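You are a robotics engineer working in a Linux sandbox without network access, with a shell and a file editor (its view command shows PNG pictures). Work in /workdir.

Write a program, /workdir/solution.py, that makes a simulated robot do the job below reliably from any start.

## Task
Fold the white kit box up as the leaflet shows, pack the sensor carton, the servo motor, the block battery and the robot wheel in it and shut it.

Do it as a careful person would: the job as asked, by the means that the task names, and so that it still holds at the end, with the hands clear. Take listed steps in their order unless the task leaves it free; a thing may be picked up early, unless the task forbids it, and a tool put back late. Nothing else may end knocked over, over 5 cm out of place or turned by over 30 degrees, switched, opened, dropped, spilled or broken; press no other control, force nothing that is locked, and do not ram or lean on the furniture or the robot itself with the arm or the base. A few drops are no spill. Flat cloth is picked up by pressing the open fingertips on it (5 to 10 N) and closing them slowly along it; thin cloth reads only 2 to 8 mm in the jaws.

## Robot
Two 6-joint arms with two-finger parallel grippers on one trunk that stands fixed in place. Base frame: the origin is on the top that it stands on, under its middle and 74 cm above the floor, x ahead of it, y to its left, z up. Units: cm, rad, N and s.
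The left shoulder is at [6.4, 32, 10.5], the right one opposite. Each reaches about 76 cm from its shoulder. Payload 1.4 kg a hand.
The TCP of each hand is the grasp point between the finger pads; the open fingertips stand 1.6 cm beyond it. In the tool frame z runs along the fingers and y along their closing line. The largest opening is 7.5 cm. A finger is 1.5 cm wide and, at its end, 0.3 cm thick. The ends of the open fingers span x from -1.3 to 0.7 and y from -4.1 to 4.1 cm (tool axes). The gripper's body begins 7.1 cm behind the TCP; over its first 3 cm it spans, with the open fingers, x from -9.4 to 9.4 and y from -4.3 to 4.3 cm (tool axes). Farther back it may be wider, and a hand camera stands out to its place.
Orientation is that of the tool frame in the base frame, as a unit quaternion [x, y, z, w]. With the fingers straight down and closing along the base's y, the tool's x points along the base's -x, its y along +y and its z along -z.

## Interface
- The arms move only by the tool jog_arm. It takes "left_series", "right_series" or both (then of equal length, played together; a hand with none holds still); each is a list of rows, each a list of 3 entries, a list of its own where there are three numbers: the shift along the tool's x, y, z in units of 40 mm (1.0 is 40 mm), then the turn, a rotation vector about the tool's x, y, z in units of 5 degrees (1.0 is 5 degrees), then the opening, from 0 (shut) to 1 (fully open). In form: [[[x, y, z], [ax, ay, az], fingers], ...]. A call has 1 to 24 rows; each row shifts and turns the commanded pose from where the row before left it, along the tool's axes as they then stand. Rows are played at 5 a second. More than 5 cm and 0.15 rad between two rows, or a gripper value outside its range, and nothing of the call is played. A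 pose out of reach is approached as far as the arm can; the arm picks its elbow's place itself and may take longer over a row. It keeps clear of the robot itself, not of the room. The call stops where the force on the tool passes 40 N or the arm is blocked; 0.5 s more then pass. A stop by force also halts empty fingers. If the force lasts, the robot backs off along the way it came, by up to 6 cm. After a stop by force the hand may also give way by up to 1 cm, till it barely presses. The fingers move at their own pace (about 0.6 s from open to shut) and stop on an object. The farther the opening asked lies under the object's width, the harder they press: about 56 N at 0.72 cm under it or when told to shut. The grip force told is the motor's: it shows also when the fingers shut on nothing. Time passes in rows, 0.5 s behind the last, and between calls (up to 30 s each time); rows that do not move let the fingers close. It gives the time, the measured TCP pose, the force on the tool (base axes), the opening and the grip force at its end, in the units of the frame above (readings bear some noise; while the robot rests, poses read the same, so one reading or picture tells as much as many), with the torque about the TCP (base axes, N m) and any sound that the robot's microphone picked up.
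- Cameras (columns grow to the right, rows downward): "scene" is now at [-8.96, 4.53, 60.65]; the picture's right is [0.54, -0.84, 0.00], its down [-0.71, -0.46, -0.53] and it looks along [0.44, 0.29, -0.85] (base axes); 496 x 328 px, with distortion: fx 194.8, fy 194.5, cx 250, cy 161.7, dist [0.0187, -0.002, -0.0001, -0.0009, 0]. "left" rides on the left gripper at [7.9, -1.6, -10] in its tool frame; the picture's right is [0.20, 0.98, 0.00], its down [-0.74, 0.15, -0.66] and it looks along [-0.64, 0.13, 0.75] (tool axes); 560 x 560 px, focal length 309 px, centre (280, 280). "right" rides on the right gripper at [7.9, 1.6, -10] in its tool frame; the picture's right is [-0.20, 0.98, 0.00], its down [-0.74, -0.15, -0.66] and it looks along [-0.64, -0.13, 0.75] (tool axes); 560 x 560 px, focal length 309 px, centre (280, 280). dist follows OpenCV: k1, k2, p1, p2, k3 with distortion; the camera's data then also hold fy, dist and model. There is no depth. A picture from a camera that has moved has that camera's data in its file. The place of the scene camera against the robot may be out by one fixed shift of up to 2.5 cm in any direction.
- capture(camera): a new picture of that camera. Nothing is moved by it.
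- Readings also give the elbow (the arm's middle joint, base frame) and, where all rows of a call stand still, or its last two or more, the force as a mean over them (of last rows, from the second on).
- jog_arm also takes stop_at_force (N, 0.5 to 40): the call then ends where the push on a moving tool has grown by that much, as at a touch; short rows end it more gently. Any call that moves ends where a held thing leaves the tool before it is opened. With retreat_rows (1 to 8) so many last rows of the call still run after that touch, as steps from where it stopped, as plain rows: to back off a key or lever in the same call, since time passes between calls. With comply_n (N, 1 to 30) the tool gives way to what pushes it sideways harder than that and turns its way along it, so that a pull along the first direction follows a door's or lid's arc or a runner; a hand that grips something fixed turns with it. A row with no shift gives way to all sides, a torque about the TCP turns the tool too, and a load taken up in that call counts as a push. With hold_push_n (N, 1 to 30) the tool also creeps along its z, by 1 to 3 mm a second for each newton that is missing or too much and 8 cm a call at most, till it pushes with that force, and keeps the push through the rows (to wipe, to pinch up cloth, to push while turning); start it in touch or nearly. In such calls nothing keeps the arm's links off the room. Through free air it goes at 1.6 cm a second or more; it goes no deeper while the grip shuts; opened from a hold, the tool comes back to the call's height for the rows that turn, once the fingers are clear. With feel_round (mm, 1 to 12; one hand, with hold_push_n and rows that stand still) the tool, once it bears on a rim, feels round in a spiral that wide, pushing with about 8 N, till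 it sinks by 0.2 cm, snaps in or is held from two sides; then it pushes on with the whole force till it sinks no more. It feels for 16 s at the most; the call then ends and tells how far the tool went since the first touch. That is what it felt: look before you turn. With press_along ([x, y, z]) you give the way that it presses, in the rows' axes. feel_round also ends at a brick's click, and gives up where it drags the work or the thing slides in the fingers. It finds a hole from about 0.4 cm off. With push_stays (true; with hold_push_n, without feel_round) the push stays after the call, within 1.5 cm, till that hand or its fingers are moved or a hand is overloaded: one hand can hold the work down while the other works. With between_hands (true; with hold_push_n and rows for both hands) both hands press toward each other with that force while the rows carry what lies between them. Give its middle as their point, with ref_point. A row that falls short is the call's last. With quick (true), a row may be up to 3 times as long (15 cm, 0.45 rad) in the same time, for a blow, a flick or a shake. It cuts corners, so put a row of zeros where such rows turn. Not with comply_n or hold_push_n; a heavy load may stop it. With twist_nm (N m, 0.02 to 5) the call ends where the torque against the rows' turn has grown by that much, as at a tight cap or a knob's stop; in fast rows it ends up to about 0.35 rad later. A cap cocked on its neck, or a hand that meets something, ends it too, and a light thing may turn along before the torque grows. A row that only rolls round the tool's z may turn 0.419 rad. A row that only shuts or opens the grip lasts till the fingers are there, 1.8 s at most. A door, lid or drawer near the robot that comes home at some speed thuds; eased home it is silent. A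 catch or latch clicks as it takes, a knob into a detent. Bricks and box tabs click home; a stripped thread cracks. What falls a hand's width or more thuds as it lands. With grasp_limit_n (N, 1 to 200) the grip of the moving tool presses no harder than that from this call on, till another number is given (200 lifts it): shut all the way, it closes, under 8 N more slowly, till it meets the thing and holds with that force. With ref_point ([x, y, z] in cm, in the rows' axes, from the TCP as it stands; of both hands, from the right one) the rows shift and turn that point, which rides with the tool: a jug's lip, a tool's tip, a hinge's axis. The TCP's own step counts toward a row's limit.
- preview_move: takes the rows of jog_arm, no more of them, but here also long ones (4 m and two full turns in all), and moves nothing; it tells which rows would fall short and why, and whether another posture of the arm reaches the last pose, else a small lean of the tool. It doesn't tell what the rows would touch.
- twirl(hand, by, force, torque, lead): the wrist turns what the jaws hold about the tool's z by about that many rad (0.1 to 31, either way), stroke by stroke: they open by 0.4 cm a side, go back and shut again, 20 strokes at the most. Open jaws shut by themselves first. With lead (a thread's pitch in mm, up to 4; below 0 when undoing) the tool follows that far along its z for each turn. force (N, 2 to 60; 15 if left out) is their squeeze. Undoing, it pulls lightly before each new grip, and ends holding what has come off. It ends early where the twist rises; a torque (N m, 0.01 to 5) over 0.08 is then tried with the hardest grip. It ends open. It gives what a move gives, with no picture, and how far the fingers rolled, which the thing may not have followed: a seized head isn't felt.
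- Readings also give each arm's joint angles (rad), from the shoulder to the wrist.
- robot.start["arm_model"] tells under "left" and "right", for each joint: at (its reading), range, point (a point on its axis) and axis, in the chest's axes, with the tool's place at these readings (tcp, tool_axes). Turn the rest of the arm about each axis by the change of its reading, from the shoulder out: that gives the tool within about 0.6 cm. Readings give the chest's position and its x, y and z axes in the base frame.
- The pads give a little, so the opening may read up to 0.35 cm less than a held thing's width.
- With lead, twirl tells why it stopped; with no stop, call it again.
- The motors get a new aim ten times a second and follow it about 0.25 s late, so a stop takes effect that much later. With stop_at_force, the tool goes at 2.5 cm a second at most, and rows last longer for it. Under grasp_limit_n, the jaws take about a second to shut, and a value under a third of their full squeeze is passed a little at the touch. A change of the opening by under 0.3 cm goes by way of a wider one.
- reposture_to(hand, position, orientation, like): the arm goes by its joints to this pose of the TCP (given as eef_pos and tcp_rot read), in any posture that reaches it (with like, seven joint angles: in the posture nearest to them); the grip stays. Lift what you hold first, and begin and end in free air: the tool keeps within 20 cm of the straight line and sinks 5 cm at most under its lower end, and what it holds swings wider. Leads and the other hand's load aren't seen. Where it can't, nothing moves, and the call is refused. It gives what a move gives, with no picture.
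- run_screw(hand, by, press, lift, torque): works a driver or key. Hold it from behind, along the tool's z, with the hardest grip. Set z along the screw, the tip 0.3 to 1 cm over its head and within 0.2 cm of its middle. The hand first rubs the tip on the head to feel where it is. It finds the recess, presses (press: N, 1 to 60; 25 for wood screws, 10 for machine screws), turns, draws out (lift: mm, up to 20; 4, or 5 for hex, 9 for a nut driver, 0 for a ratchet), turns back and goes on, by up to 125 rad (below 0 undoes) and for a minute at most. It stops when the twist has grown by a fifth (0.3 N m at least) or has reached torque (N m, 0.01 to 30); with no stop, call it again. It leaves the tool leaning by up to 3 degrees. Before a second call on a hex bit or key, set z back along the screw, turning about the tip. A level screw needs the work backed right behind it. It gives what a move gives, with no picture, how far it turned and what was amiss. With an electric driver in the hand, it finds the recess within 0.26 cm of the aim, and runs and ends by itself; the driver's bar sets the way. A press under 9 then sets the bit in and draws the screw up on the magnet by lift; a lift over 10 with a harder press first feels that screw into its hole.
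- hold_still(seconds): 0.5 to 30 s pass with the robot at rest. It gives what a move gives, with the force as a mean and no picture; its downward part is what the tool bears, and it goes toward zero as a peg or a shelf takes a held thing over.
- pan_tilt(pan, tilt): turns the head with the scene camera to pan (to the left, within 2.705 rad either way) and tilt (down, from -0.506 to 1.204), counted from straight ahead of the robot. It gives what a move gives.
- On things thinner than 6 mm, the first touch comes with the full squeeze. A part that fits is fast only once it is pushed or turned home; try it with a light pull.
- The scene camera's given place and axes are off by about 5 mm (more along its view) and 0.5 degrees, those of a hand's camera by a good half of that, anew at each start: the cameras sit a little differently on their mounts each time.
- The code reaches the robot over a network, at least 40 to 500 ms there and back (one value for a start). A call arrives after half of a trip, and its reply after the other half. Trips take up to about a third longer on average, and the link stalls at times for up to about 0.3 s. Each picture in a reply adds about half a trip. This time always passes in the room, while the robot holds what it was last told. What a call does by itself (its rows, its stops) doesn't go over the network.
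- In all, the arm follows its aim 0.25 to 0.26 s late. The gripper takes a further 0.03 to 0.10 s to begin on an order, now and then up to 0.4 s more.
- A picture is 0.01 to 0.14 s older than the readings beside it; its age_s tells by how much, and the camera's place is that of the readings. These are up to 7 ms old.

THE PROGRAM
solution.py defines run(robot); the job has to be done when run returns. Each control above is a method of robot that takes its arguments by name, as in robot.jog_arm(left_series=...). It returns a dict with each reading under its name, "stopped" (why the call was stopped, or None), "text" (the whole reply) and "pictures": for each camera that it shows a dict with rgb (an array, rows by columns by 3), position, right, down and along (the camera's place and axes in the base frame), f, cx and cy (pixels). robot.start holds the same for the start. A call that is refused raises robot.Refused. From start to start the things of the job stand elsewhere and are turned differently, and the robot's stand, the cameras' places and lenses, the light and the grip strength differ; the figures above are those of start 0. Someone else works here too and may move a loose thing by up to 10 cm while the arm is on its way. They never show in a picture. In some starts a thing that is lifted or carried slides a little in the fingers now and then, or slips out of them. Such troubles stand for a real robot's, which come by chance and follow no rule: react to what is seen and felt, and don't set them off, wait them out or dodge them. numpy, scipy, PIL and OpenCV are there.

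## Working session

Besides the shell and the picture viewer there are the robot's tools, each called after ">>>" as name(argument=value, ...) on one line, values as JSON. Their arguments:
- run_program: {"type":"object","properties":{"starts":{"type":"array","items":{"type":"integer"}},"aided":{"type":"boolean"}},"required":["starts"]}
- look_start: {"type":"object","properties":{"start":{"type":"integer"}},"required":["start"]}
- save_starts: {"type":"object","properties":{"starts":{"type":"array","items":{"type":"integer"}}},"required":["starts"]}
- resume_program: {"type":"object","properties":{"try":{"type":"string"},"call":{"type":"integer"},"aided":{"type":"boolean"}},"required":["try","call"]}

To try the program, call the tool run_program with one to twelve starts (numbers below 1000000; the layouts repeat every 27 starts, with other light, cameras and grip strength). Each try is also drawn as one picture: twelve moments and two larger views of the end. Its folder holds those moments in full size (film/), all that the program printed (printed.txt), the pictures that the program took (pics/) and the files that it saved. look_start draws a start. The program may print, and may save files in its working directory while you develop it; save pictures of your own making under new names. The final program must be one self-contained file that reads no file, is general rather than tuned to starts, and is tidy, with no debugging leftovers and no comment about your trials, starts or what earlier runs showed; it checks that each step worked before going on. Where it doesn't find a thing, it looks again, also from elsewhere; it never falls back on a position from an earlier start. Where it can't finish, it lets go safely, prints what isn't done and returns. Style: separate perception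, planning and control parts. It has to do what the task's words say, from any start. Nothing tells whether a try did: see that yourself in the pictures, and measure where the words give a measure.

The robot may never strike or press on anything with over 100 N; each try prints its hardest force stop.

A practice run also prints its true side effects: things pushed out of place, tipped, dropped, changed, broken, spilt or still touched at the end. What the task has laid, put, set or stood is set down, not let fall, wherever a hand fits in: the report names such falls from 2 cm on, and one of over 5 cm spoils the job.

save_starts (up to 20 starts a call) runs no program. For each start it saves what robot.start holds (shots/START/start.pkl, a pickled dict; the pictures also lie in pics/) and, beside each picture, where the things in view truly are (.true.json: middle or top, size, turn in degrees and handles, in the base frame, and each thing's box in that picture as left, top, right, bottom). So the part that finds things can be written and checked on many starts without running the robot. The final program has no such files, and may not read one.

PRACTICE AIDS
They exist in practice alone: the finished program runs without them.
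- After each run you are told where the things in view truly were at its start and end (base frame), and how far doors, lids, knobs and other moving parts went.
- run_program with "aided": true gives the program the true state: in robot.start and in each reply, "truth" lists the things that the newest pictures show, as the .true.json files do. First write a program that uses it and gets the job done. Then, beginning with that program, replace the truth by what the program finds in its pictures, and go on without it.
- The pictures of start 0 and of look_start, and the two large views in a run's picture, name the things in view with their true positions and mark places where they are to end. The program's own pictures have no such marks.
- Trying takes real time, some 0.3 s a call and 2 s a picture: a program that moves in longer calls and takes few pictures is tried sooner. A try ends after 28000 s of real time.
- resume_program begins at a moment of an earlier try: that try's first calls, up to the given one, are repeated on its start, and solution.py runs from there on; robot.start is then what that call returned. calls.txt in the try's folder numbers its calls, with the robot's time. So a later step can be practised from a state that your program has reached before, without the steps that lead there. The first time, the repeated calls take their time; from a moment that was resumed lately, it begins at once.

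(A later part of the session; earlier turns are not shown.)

```bash
cd /workdir; python3 - <<'E'
p='mim/sim.py'; s=open(p).read()
s=s.replace("for n in s.hn])\n        for n,a in (angles","for n in s.hn]); s.My[s.hn.index('inner wall')]*=.55; s.My[s.hn.index('wall top')]*=1.1\n        for n,a in (angles").replace("abs(A['wall top']-90)<30","abs(A['wall top']-90)<10")
open(p,'w').write(s)
p='src/c_shapes.py'; s=open(p).read()
a=s.index("    OVER_AND_DOWN ="); b=s.index("    def __init__",a)
s=s[:a]+"""    OVER_AND_DOWN = ((5.6, 7.7, 1, 0, -4, -1), (4.8, 7.3, 1, 2.5, -4, -3.5), (4.1, 6.6, 1, 4.8, -3, -5), (3.7, 5.5, 1, 3.9, -2, -7),
                     (3.7, 4.2, 0.9, 3.8, -1.5, -8), (4.0, 3.1, 0.5, 3.2, -0.5, -7), (4.7, 2.2, 0.1, 2.2, 0, -3))

"""+s[b:]
s=s.replace("if u < max(up[-1].place[0], 4.7)]","if u < max(up[-1].place[0], 4.75)]").replace("v, 2.0], hanging(blades * Y, across * Y)","v, 2.2], hanging(blades * Y, across * Y)")
open(p,'w').write(s)
E
./mk.sh exp/c2.py exp/roll.py exp/t.py; time python3 mim/go.py exp/c2.py,exp/roll.py,exp/t.py 2>&1 | cut -c1-200 | tail -32
```

```text
step    t16 [13.8  0.9  3.8] F[-1.  0.  2.] w-0.12 FW=12 WT=6 IW=44 | inner wall/l f-1 0 2
step    t17 [11.8  0.9  5.9] F[-4.  0.  1.] w-0.12 FW=30 IW=49 | inner wall/l f-1 0 4
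step    t19 [9.  0.9 7.3] F[-5.  1. -3.] w-0.12 FW=52 WT=8 IW=53 | inner wall/l f-1 0 5
step    t20 [6.2 0.9 7.6] F[-4. -0. -3.] w-0.12 FW=73 fe+=88 fe-=88 | inner wall/l f-1 0 4
step    t22 [5.6 0.5 6.7] F[-3. -1. -6.] w3.26 FW=80 IW=63 | inner wall/l f1 0 6, inner wall/l f-1 0 3
step    t24 [7.3 0.9 1.7] F[-3. -0. -3.] w3.88 FW=48 WT=1 IW=31 | 
step    t25 [7.4 1.  1. ] F[-2. -1. -1.] w2.73 FW=64 S-=91 | inner wall/l f1 1 4
step    t26 [7.5 0.9 1.2] F[-2. -1. -0.] w2.23 FW=71 | inner wall/l f1 1 4
bent    t26 [7.5 0.9 1.2] F[-2. -1. -0.] w2.23  | inner wall/l f1 1 4
shut    t27 [6.5 0.8 1.5] F[ 0. -1.  2.] w0.55 FW=90 WT=-3 IW=13 fe+=90 S-=88 fe-=90 | l front ear/front wall 38, l front ear/l f-1 0 38, front wall/l f1 0 20, front wall/l f1 1 20
p14     t28 [6.6 0.8 1.5] F[ 0. -1.  2.] w0.59  | l front ear/front wall 14, l front ear/l f-1 0 14, front wall/l f1 0 7, front wall/l f1 1 7
drag    t30 [6.6 0.7 1.2] F[ -0.  -1. -15.] w0.60 IW=14 HITS {('left rail', 'inner wall'): 5.9} | l front ear/front wall 10, l front ear/l f-1 0 10, front wall/l f1 0 5, front wall/l f1 1 5, wall top/
up      t32 [7.5 0.5 2.5] F[-2. -1.  4.] w1.32 FW=77 WT=1 IW=26 S-=86 HITS {('left rail', 'inner wall'): 6.3} | inner wall/l f1 0 3
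latch 1.5 ((-1, 4, 40), array([ 6.11, -3.5 ,  5.19]), array([ 0.5 ,  0.5 , -0.71]))
p10     t41 [5.6 4.  3.2] F[ 1. -1. -0.] w1.29 FW=69 IW=31 box [-2.4  3.6  0.6] [-1. -4.  1.] HITS {('left rail', 'inner wall'): 6.2} | front wall/l f-1 0 7, wall top/l f1 0 4, l rail/inner wall 6, in
top     t46 [ 7.4 -3.   6.3] F[ 2.  2. -2.] w-0.12 IW=29 box [-2.5  3.7  0.6] [-1. -4.  0.] HITS {('left rail', 'inner wall'): 6.8} | front wall/l f-1 0 8, wall top/l f1 0 5, l rail/inner wall 7, inne
F8      t47 [ 7.2 -2.9  5. ] F[ 1.  2. -7.] w-0.12 WT=3 IW=25 box [-2.6  4.3 -0. ] [-0.  0.  1.] HITS {('left rail', 'inner wall'): 11.0} | front wall/l f-1 0 10, front wall/r f-1 0 6, wall top/l f1 0
   read [ 3.9 -0.2  8.4] 1.04
F15     t48 [ 7.2 -3.   5. ] F[  1.   2. -13.] w-0.12  box [-2.6  4.3 -0. ] [-0.  0.  0.] | front wall/l f-1 0 10, front wall/r f-1 0 12, wall top/l f1 0 4, inner wall/l f1 0 6
   read [ 3.8  0.1 15.2] 1.06
F21     t49 [ 5.6 -3.4  0.5] F[-1.  1. -7.] w-0.12 FW=71 IW=24 box [-2.8  4.6 -0. ] [-0.  0. -0.] HITS {('left rail', 'inner wall'): 2.2} | front wall/l f-1 0 10, front wall/r f-1 0 4, inner wall/l f1
   read [ 3.8  3.2 10.4] 0.97
F27     t50 [ 5.6 -3.4  0.3] F[ -2.   1. -13.] w-0.12  box [-2.8  4.6 -0. ] [-0.  0. -0.] | front wall/l f-1 0 10, front wall/r f-1 0 2, wall top/l f1 0 2, inner wall/l f1 0 7
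   read [ 3.4  3.8 16.6] 0.97
F32     t51 [ 5.6 -3.4  0.3] F[ -2.   1. -18.] w-0.12  box [-2.8  4.6 -0. ] [ 0.  0. -0.] | front wall/l f-1 0 10, front wall/r f-1 0 2, wall top/l f1 0 2, inner wall/l f1 0 7
   read [ 3.7  4.  21.7] 0.97
p25     t52 [4.5 4.2 3.4] F[ 2. -2. -1.] w0.39 FW=83 WT=1 IW=4 box [-2.6  4.4 -0. ] [-0. -0.  1.] HITS {('left rail', 'inner wall'): 9.2} | front wall/l f-1 0 16, wall top/l f1 0 13, l rail/inner wall
drag    t55 [5.1 4.1 3.1] F[-1. -5. -8.] w1.22 FW=66 WT=2 IW=30 box [-3.1  4.7 -0. ] [-0.  0. -2.] HITS {('left rail', 'inner wall'): 8.8} | front wall/l f-1 0 7, front wall/r f-1 0 3, l rail/inner wa
wiggle  t56 [5.7 4.2 3.1] F[ 1. -0.  0.] w1.27  box [-2.5  5.   0. ] [ 0. -0. -3.] HITS {('left rail', 'inner wall'): 7.9} | front wall/l f-1 0 8, inner wall/l f1 1 3
wiggle  t57 [4.5 3.9 3.7] F[ 2. -0. -0.] w1.00 IW=25 BW=2 box [-3.5  4.3  0.3] [ 2. -1.  0.] HITS {('left rail', 'inner wall'): 2.3} | front wall/l f-1 0 8, wall top/l f1 0 2, inner wall/l f1 0 5
off     t60 [ 7.1 -6.6  7.2] F[-1.  0.  0.] w-0.12 FW=69 box [-3.2  4.4  0.3] [ 1. -1. -0.] HITS {('left rail', 'inner wall'): 0.6} | front wall/l f-1 0 8, wall top/l f1 0 2, inner wall/l f1 0 5
left    t66 [ 9.1 -2.4 10.4] F[ 0.  2. -0.] w0.26 FW=52 IW=47 W-=2 box [0. 0. 2.] [ 5. 12. -0.] | inner wall/l f1 0 51, inner wall/l f-1 0 51
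real	0m22.209s
user	0m21.728s
sys	0m0.251s
```

```bash
cd /workdir; python3 - <<'E'
p='src/c_shapes.py'; s=open(p).read()
s=s.replace("((5.6, 7.7, 1, 0, -4, -1), (4.8, 7.3, 1, 2.5, -4, -3.5), (4.1, 6.6, 1, 4.8, -3, -5), (3.7, 5.5, 1, 3.9, -2, -7),","((5.6, 7.5, 1, 4.4, -4, -1.5), (4.8, 7.0, 1, 4.2, -3.5, -4), (4.2, 6.3, 1, 3.6, -3, -5.5), (3.8, 5.3, 1, 3.5, -2, -7),")
s=s.replace("np.interp(wall, (10, 50), (1.3, 2)), axes(1), finger=finger, **how)","np.interp(wall, (10, 50), (1.3, 2)), axes(1),\n                           opening=np.interp(wall, (20, 60), (0, 4.4)), finger=finger, **how)")
open(p,'w').write(s)
E
./mk.sh exp/c2.py exp/roll.py exp/t.py; time python3 mim/go.py exp/c2.py,exp/roll.py,exp/t.py 2>&1 | cut -c1-200 | tail -32
```

```text
--- {} None
== roll 
ready   t14 [2.4 l -1 0 28 0] hold [-4.  0.] lean 30 IW=23 S+=86 fe+=85 be+=85 S-=86 fe-=85 be-=85 | 
step    t16 [13.8  0.9  3.8] F[-1.  0.  2.] w-0.12 FW=12 WT=6 IW=44 | inner wall/l f-1 0 2
step    t17 [12.7  0.9  5.4] F[-3.  0.  1.] w2.12 FW=28 WT=8 IW=52 | inner wall/l f-1 0 4
step    t19 [10.9  0.9  6.3] F[-5.  1. -3.] w4.38 FW=51 IW=54 | inner wall/l f-1 0 5
step    t20 [8.  0.9 6.6] F[-4. -0. -3.] w4.39 FW=74 fe+=88 fe-=88 | inner wall/l f-1 0 4
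step    t22 [6.2 0.8 5.6] F[-4. -1. -6.] w3.90 FW=80 IW=75 | inner wall/l f-1 0 5
step    t24 [5.8 0.6 3.5] F[ -3.  -0. -11.] w3.84 FW=74 IW=115 S+=90 S-=90 | r front ear/inner wall 6, l front ear/inner wall 6, front wall/l f1 0 2, inner wall/l f-1 0 10
step    t25 [5.7 0.6 2.9] F[ 0. -1. -7.] w2.25 FW=89 IW=138 fe+=90 fe-=90 | r front ear/inner wall 3, l front ear/inner wall 3, front wall/l f1 0 4, inner wall/l f-1 0 6
bent    t25 [5.7 0.6 2.9] F[ 0. -1. -7.] w2.25  | r front ear/inner wall 3, l front ear/inner wall 3, front wall/l f1 0 4, inner wall/l f-1 0 6
shut    t26 [6.1 0.6 2.7] F[ 0. -1. -3.] w1.24 WT=32 IW=135 S+=91 S-=91 | r front ear/front wall 51, r front ear/inner wall 61, l front ear/front wall 51, l front ear/inner wall 61, front wall/l f1 0 
p14     t27 [6.1 0.6 2.8] F[ 0. -1. -3.] w1.34 IW=133 | r front ear/front wall 17, r front ear/inner wall 18, l front ear/front wall 13, l front ear/inner wall 18, front wall/l f1 0 14, inner wall/l f
drag    t29 [6.1 0.5 2.2] F[ -0.  -0. -19.] w1.34 WT=37 | r front ear/front wall 23, r front ear/inner wall 28, l front ear/front wall 27, l front ear/inner wall 29, front wall/l f1 0 14, inner wall/l
up      t31 [6.  0.5 2.3] F[ 1. -1.  5.] w1.45 WT=34 | r front ear/front wall 16, r front ear/inner wall 18, l front ear/front wall 14, l front ear/inner wall 18, front wall/l f1 0 11, inner wall/l f-
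latch 1.5 ((-1, 4, 40), array([ 6.11, -3.5 ,  5.19]), array([ 0.5 ,  0.5 , -0.71]))
p10     t41 [6.1 4.1 2.8] F[ 0. -0.  0.] w1.51 WT=32 box [0.1 3.4 0. ] [ 0. -0. -1.] | r front ear/front wall 8, r front ear/inner wall 13, l front ear/front wall 11, l front ear/inner wall 13, front 
top     t45 [ 7.1 -2.4  6. ] F[ 2.  0. -1.] w-0.12  box [ 0.1  3.4 -0. ] [-0.  0. -1.] | r front ear/front wall 7, r front ear/inner wall 11, l front ear/front wall 8, l front ear/inner wall 12, front
F8      t46 [ 7.1 -2.4  6. ] F[ 2.  0. -9.] w-0.12  box [ 0.1  3.4 -0. ] [-0.  0. -1.] | r front ear/front wall 8, r front ear/inner wall 11, l front ear/front wall 8, l front ear/inner wall 11, front
   read [ 2.1 -1.  12.1] 1.54
F15     t47 [ 7.1 -2.4  6. ] F[  2.   1. -15.] w-0.12  box [ 0.1  3.4 -0. ] [-0.  0. -1.] | r front ear/front wall 8, r front ear/inner wall 11, l front ear/front wall 14, l front ear/inner wall 19, f
   read [ 2.  -1.  19.1] 1.54
F21     t48 [ 7.1 -2.4  5.9] F[  2.   1. -21.] w-0.12  box [ 0.1  3.4 -0. ] [-0.  0. -1.] | r front ear/front wall 7, r front ear/inner wall 11, l front ear/front wall 14, l front ear/inner wall 19, f
   read [ 1.9 -1.  25.1] 1.53
F27     t49 [ 7.1 -2.4  5.9] F[  2.   1. -26.] w-0.12  box [ 0.1  3.4 -0. ] [-0.  0. -1.] | r front ear/front wall 13, r front ear/inner wall 18, l front ear/front wall 7, l front ear/inner wall 10, f
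   read [ 1.8 -1.1 31.1] 1.52
p25     t50 [6.3 4.  2.8] F[-0. -0. -0.] w1.06 WT=45 IW=129 box [ 0.1  3.4 -0. ] [-0.  0. -1.] | r front ear/front wall 25, r front ear/inner wall 29, l front ear/front wall 24, l front ear/inner wall
drag    t53 [6.3 4.1 1.6] F[-0. -2. -2.] w1.32 IW=127 box [ 0.1  3.5 -0. ] [-0.  0. -1.] | r front ear/front wall 16, r front ear/inner wall 18, l front ear/front wall 16, l front ear/inner wall 18, f
wiggle  t54 [6.7 4.2 1.8] F[1. 4. 7.] w1.43  box [0.5 3.7 0. ] [ 0.  0. -3.] | r front ear/front wall 15, r front ear/inner wall 17, l front ear/front wall 15, l front ear/inner wall 17, front wall/l 
wiggle  t56 [6.3 4.2 1.9] F[1. 3. 7.] w1.31  box [0.1 3.4 0. ] [-0.  0. -0.] | r front ear/front wall 8, r front ear/inner wall 11, l front ear/front wall 16, l front ear/inner wall 20, front wall/l f
off     t58 [ 7.1 -6.6  7.2] F[-1.  0.  0.] w-0.12 WT=41 IW=129 box [0.3 3.4 0.4] [ 1.  0. -0.] | r front ear/front wall 10, r front ear/inner wall 13, l front ear/front wall 8, l front ear/inner wall
left    t64 [ 5.6 -0.2 10.1] F[0. 1. 0.] w0.83 WT=52 BW=4 LID=3 S+=88 S-=88 W-=2 box [0.  0.  5.5] [17.  7.  1.] | r front ear/front wall 90, r front ear/wall top 7, r front ear/inner wall 107, l fron
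real	0m29.655s
user	0m28.711s
sys	0m0.160s
```

```bash
cd /workdir; python3 - <<'E'
p='src/c_shapes.py'; s=open(p).read()
s=s.replace("""        self.options = [(abs(place - v) / 12 + abs(lean - across) / 80, (blades, place, lean))
                        for place in (-4, -2, 0, 2, 4) for lean in (-40, -30, -15, 0, 15, 30, 40)]
""","""        self.options = [(abs(lean - across) / 80, (blades, v, lean)) for lean in (-40, -30, -15, 0, 15, 30, 40)]
""")
open(p,'w').write(s)
E
cat > exp/roll.py <<'E'
def latched(d): A=d.true_angles(); return A['wall top']>78 and abs(A['inner wall']-90)<12
def roll_front(d):
    hand,(arc,shut)=d.begin(FrontRoll(d.angles)); blades,v,out,across=d.choice[2]; o=OTHER[hand]; d.arms.sounds=[]
    d.follow(hand,arc); d.note('bent',hand); d.STEP=0; g=shut[0]
    d.follow(hand,shut,200); d.note('shut',hand); d.follow(hand,shut); d.note('shut',hand); d.mark('pinched')
    if d.arms.width(hand)>.7 and not d.arms.sounds:
        d.let_go(o); d.park(o)
        T=FrontLatch(d.angles,blades,v,across); w,ch=d.planner.choose(T,[hand]); print('latch',round(w,1),ch and (ch[1],ch[2].place,ch[2].axes[:,2]))
        if ch:
            g=T.pinch(*ch[1])
            if ch[1][2]!=across: d.follow(hand,[shut[0].but(opening=2.)]*2); d.glide(hand,[g.but(opening=2.)],.7)
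            d.follow(hand,[g]*3,200); d.note('p56',hand); d.holding[hand]=g
            st=ch[2]; way=way_into(st); d.fly(o,way[0]); d.glide(o,way[1:2]); d.arms.settle(o); d.follow(o,way[2:3]); d.note('top',o); last=way[2]
            try:
                for f in (12,22,28,33,38):
                    n=st.but(force=-f*Z-.2*f*X); d.follow(o,between(last,n)); last=n; d.note('F%d'%f,o); print('   read',d.arms.reading[o+'_ft_force'])
                    if f>20:
                        for lim in (9,200):
                            if d.arms.sounds: break
                            d.follow(hand,[g]*3 if lim>50 else [g.but(opening=d.arms.width(hand)+.4)]*3,200); d.note('p%d'%lim,hand)
                    if d.arms.sounds: break
                if not d.arms.sounds:
                    d.follow(hand,[g.but(opening=1.25)]*3); d.arms.wait(10); d.note('creep',hand)
                    for s in (1,-1): d.follow(hand,through([g.but(opening=1.25),g.but(force=s*5*X,opening=1.25),g.but(opening=1.25)],.3)); d.note('wiggle',hand)
            except Blocked as e: print('BLOCKED',str(e)[:90]); d.note('blk',o); last=last.but(force=0*Z)
            d.holding.pop(hand); d.holding[o]=last; d.let_go(o); d.note('off',o); d.park(o)
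    free=g.but(opening=3. if d.arms.sounds else 7.5)
    d.end(hand,[free,free,free,from_above(free,9)],{n:(90,3) for n in FRONT_PARTS})
    if not latched(d): d.mark('fail'); raise Failed('not latched')
Dev.roll_front=roll_front
def lift_edge(d,name):
    EdgeLift.PRESS,EdgeLift.PUSH=[(22,5),(25,5),(25,7),(28,4),(22,7)][d.rng.integers(5)]; print('  press',EdgeLift.PRESS,EdgeLift.PUSH)
    try: Job.lift_edge(d,name)
    finally: EdgeLift.PRESS,EdgeLift.PUSH=25,5
Dev.lift_edge=lift_edge; Dev.rng=np.random.default_rng()
E
time python3 mim/go.py exp/c2.py,exp/roll.py,exp/t.py 2>&1 | cut -c1-140 | tail -22
```

```text
shut    t27 [6.5 0.4 2.7] F[-0. -0. -3.] w0.81  box [ 0.1 -0.2 -0. ] [ 0.  0. -0.] | r front ear/front wall 14, r front ear/inner wall 34, l
latch 1.1 ((-1, 0, 30), array([ 6.11, -6.5 ,  5.19]), array([ 0.51,  0.57, -0.64]))
p56     t38 [ 6.3 -0.2  2.5] F[-0. -0. -1.] w0.82 S+=88 S-=88 box [-0.1 -0.6  0.1] [-1.  0.  0.] | r front ear/front wall 8, r front ear/inn
top     t45 [ 7.6 -6.2  6.7] F[ 2.  1. -3.] w-0.12  box [ 0.1 -0.4  0.2] [0. 1. 0.] | r front ear/front wall 80, r front ear/wall top 7, r f
F12     t46 [ 7.1 -6.1  5.8] F[  1.   0. -13.] w-0.12 WT=53 IW=126 | r front ear/front wall 75, r front ear/wall top 4, r front ear/inner wa
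   read [ 1.8  1.5 18.5]
F22     t48 [ 6.7 -5.8  5.8] F[  1.   0. -23.] w-0.13  box [-0.2  0.4  0. ] [-0.  0. -1.] | r front ear/front wall 44, r front ear/wall top 
   read [ 2.1  0.5 27.8]
p9      t49 [6.  0.6 2.4] F[ 0. -2. -2.] w1.28 WT=55 IW=117 box [-0.2  0.4 -0. ] [-0.  0. -1.] | r front ear/inner wall 3, front wall/l f1 0
p200    t50 [6.2 0.6 2.4] F[-0. -2. -2.] w0.84 IW=125 box [-0.2  0.4  0. ] [-0.  0. -1.] | r front ear/front wall 6, r front ear/inner wall 
F28     t51 [ 6.5 -5.8  5.8] F[  0.   1. -30.] w-0.13  box [-0.2  0.4  0. ] [-0.  0. -1.] | r front ear/front wall 31, r front ear/wall top 
   read [ 2.2  0.8 33.4]
p9      t52 [6.  0.5 2.4] F[ 0. -2. -2.] w1.27 WT=57 IW=116 box [-0.2  0.4 -0. ] [-0.  0. -1.] | front wall/l f1 0 2, wall top/r f1 0 31, in
p200    t53 [6.2 0.5 2.4] F[-0. -2. -2.] w0.86 IW=122 box [-0.2  0.4  0. ] [-0.  0. -1.] | r front ear/front wall 3, r front ear/inner wall 
F33     t54 [ 6.4 -5.8  5.8] F[ -1.   1. -35.] w-0.14  box [-0.2  0.4  0. ] [-0.  0. -1.] | r front ear/front wall 25, r front ear/inner wal
   read [ 2.6  1.6 38.4]
p9      t56 [6.  0.4 2.5] F[ 0. -1. -2.] w1.26 WT=62 IW=111 box [-0.2  0.4 -0. ] [-0.  0. -1.] | wall top/r f1 0 4, inner wall/r f1 0 33
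p200    t57 [6.1 0.4 2.5] F[-0. -1. -2.] w0.88 WT=60 IW=120 box [-0.2  0.5 -0. ] [-0.  0. -1.] | r front ear/front wall 3, r front ear/inner
BLOCKED force
blk     t58 [ 5.7 -5.7  5.4] F[0. 0. 0.] w-0.12 WT=53 IW=126 box [-0.1  0.4  0.1] [-0.  0. -1.] | r front ear/front wall 95, r front ear/wal
off     t59 [  7.4 -10.1   7.1] F[-1.  0.  0.] w-0.12  box [-0.3 -0.1  0.1] [-1.  0.  0.] | r front ear/front wall 81, r front ear/wall top 
left    t66 [ 5.1  3.6 13.4] F[-1.  0. -0.] w-0.12 FW=38 WT=27 IW=72 | 
real	0m45.282s
user	0m41.332s
sys	0m0.303s
```

```bash
cd /workdir; python3 - <<'E'
p='exp/roll.py'; s=open(p).read()
s=s.replace("for f in (12,22,28,33,38):","for f in (12,22,28,33,38,44):").replace("""                    if d.arms.sounds: break
                if not""","""                    if f==28 and not d.arms.sounds:
                        r=g.but(axes=turn(Y,-.2)@g.axes); d.follow(hand,through([g,r],1,.04)); d.note('rock',hand); d.follow(hand,[r.but(opening=1.4)]*2+[g.but(opening=1.4)]*2); d.note('back',hand)
                    if d.arms.sounds or np.linalg.norm(d.arms.reading[o+'_ft_force'])>33.5: break
                if not""").replace("d.follow(hand,[g.but(opening=1.25)]*3); d.arms.wait(10); d.note('creep',hand)","d.follow(hand,[g.but(opening=1.25)]*3); d.arms.wait(5); d.note('creep',hand); d.arms.wait(15); d.note('creep',hand)")
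s=s.replace("""g.but(opening=1.25)],.3)); d.note('wiggle',hand)
""","""g.but(opening=1.25)],.3)); d.note('wiggle',hand)
                if not d.arms.sounds:
                    n=last.but(force=last.force*1.5); d.follow(o,through([last,n],.1)); d.note('hard',o)
""").replace("d.holding.pop(hand); d.holding[o]=last;","d.follow(hand,[g]*3,200); d.note('again',hand); d.holding.pop(hand); d.holding[o]=last;")
open(p,'w').write(s)
p='exp/c2.py'; s=open(p).read()
s=s.replace("30 if n in WALLS else 12","16 if n in WALLS else 12").replace("145 if n in WALLS","142 if n in WALLS").replace("for i in range(3):","for i in range(4):")
open(p,'w').write(s)
p='dev/harness.py'; s=open(p).read()
s=s.replace("(300000, 6)","(120000, 6)")
open(p,'w').write(s)
E
cat > exp/t.py <<'E'
def main(d):
    import os; print(os.getcwd(), os.cpu_count())
    for h in HANDS: d.park(h)
    for h in HANDS: d.calibrate(h,5); d.park(h)
    d.mark('cal')
    for g in GROUPS: group(d,g)
E
./mk.sh exp/c2.py exp/roll.py exp/t.py; (for i in $(seq 1 40); do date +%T; top -bn1 -o %MEM | head -14 | tail -11 | cut -c1-90; sleep 45; done > /tmp/top.log 2>&1 &)
```

```text
(no output)
```

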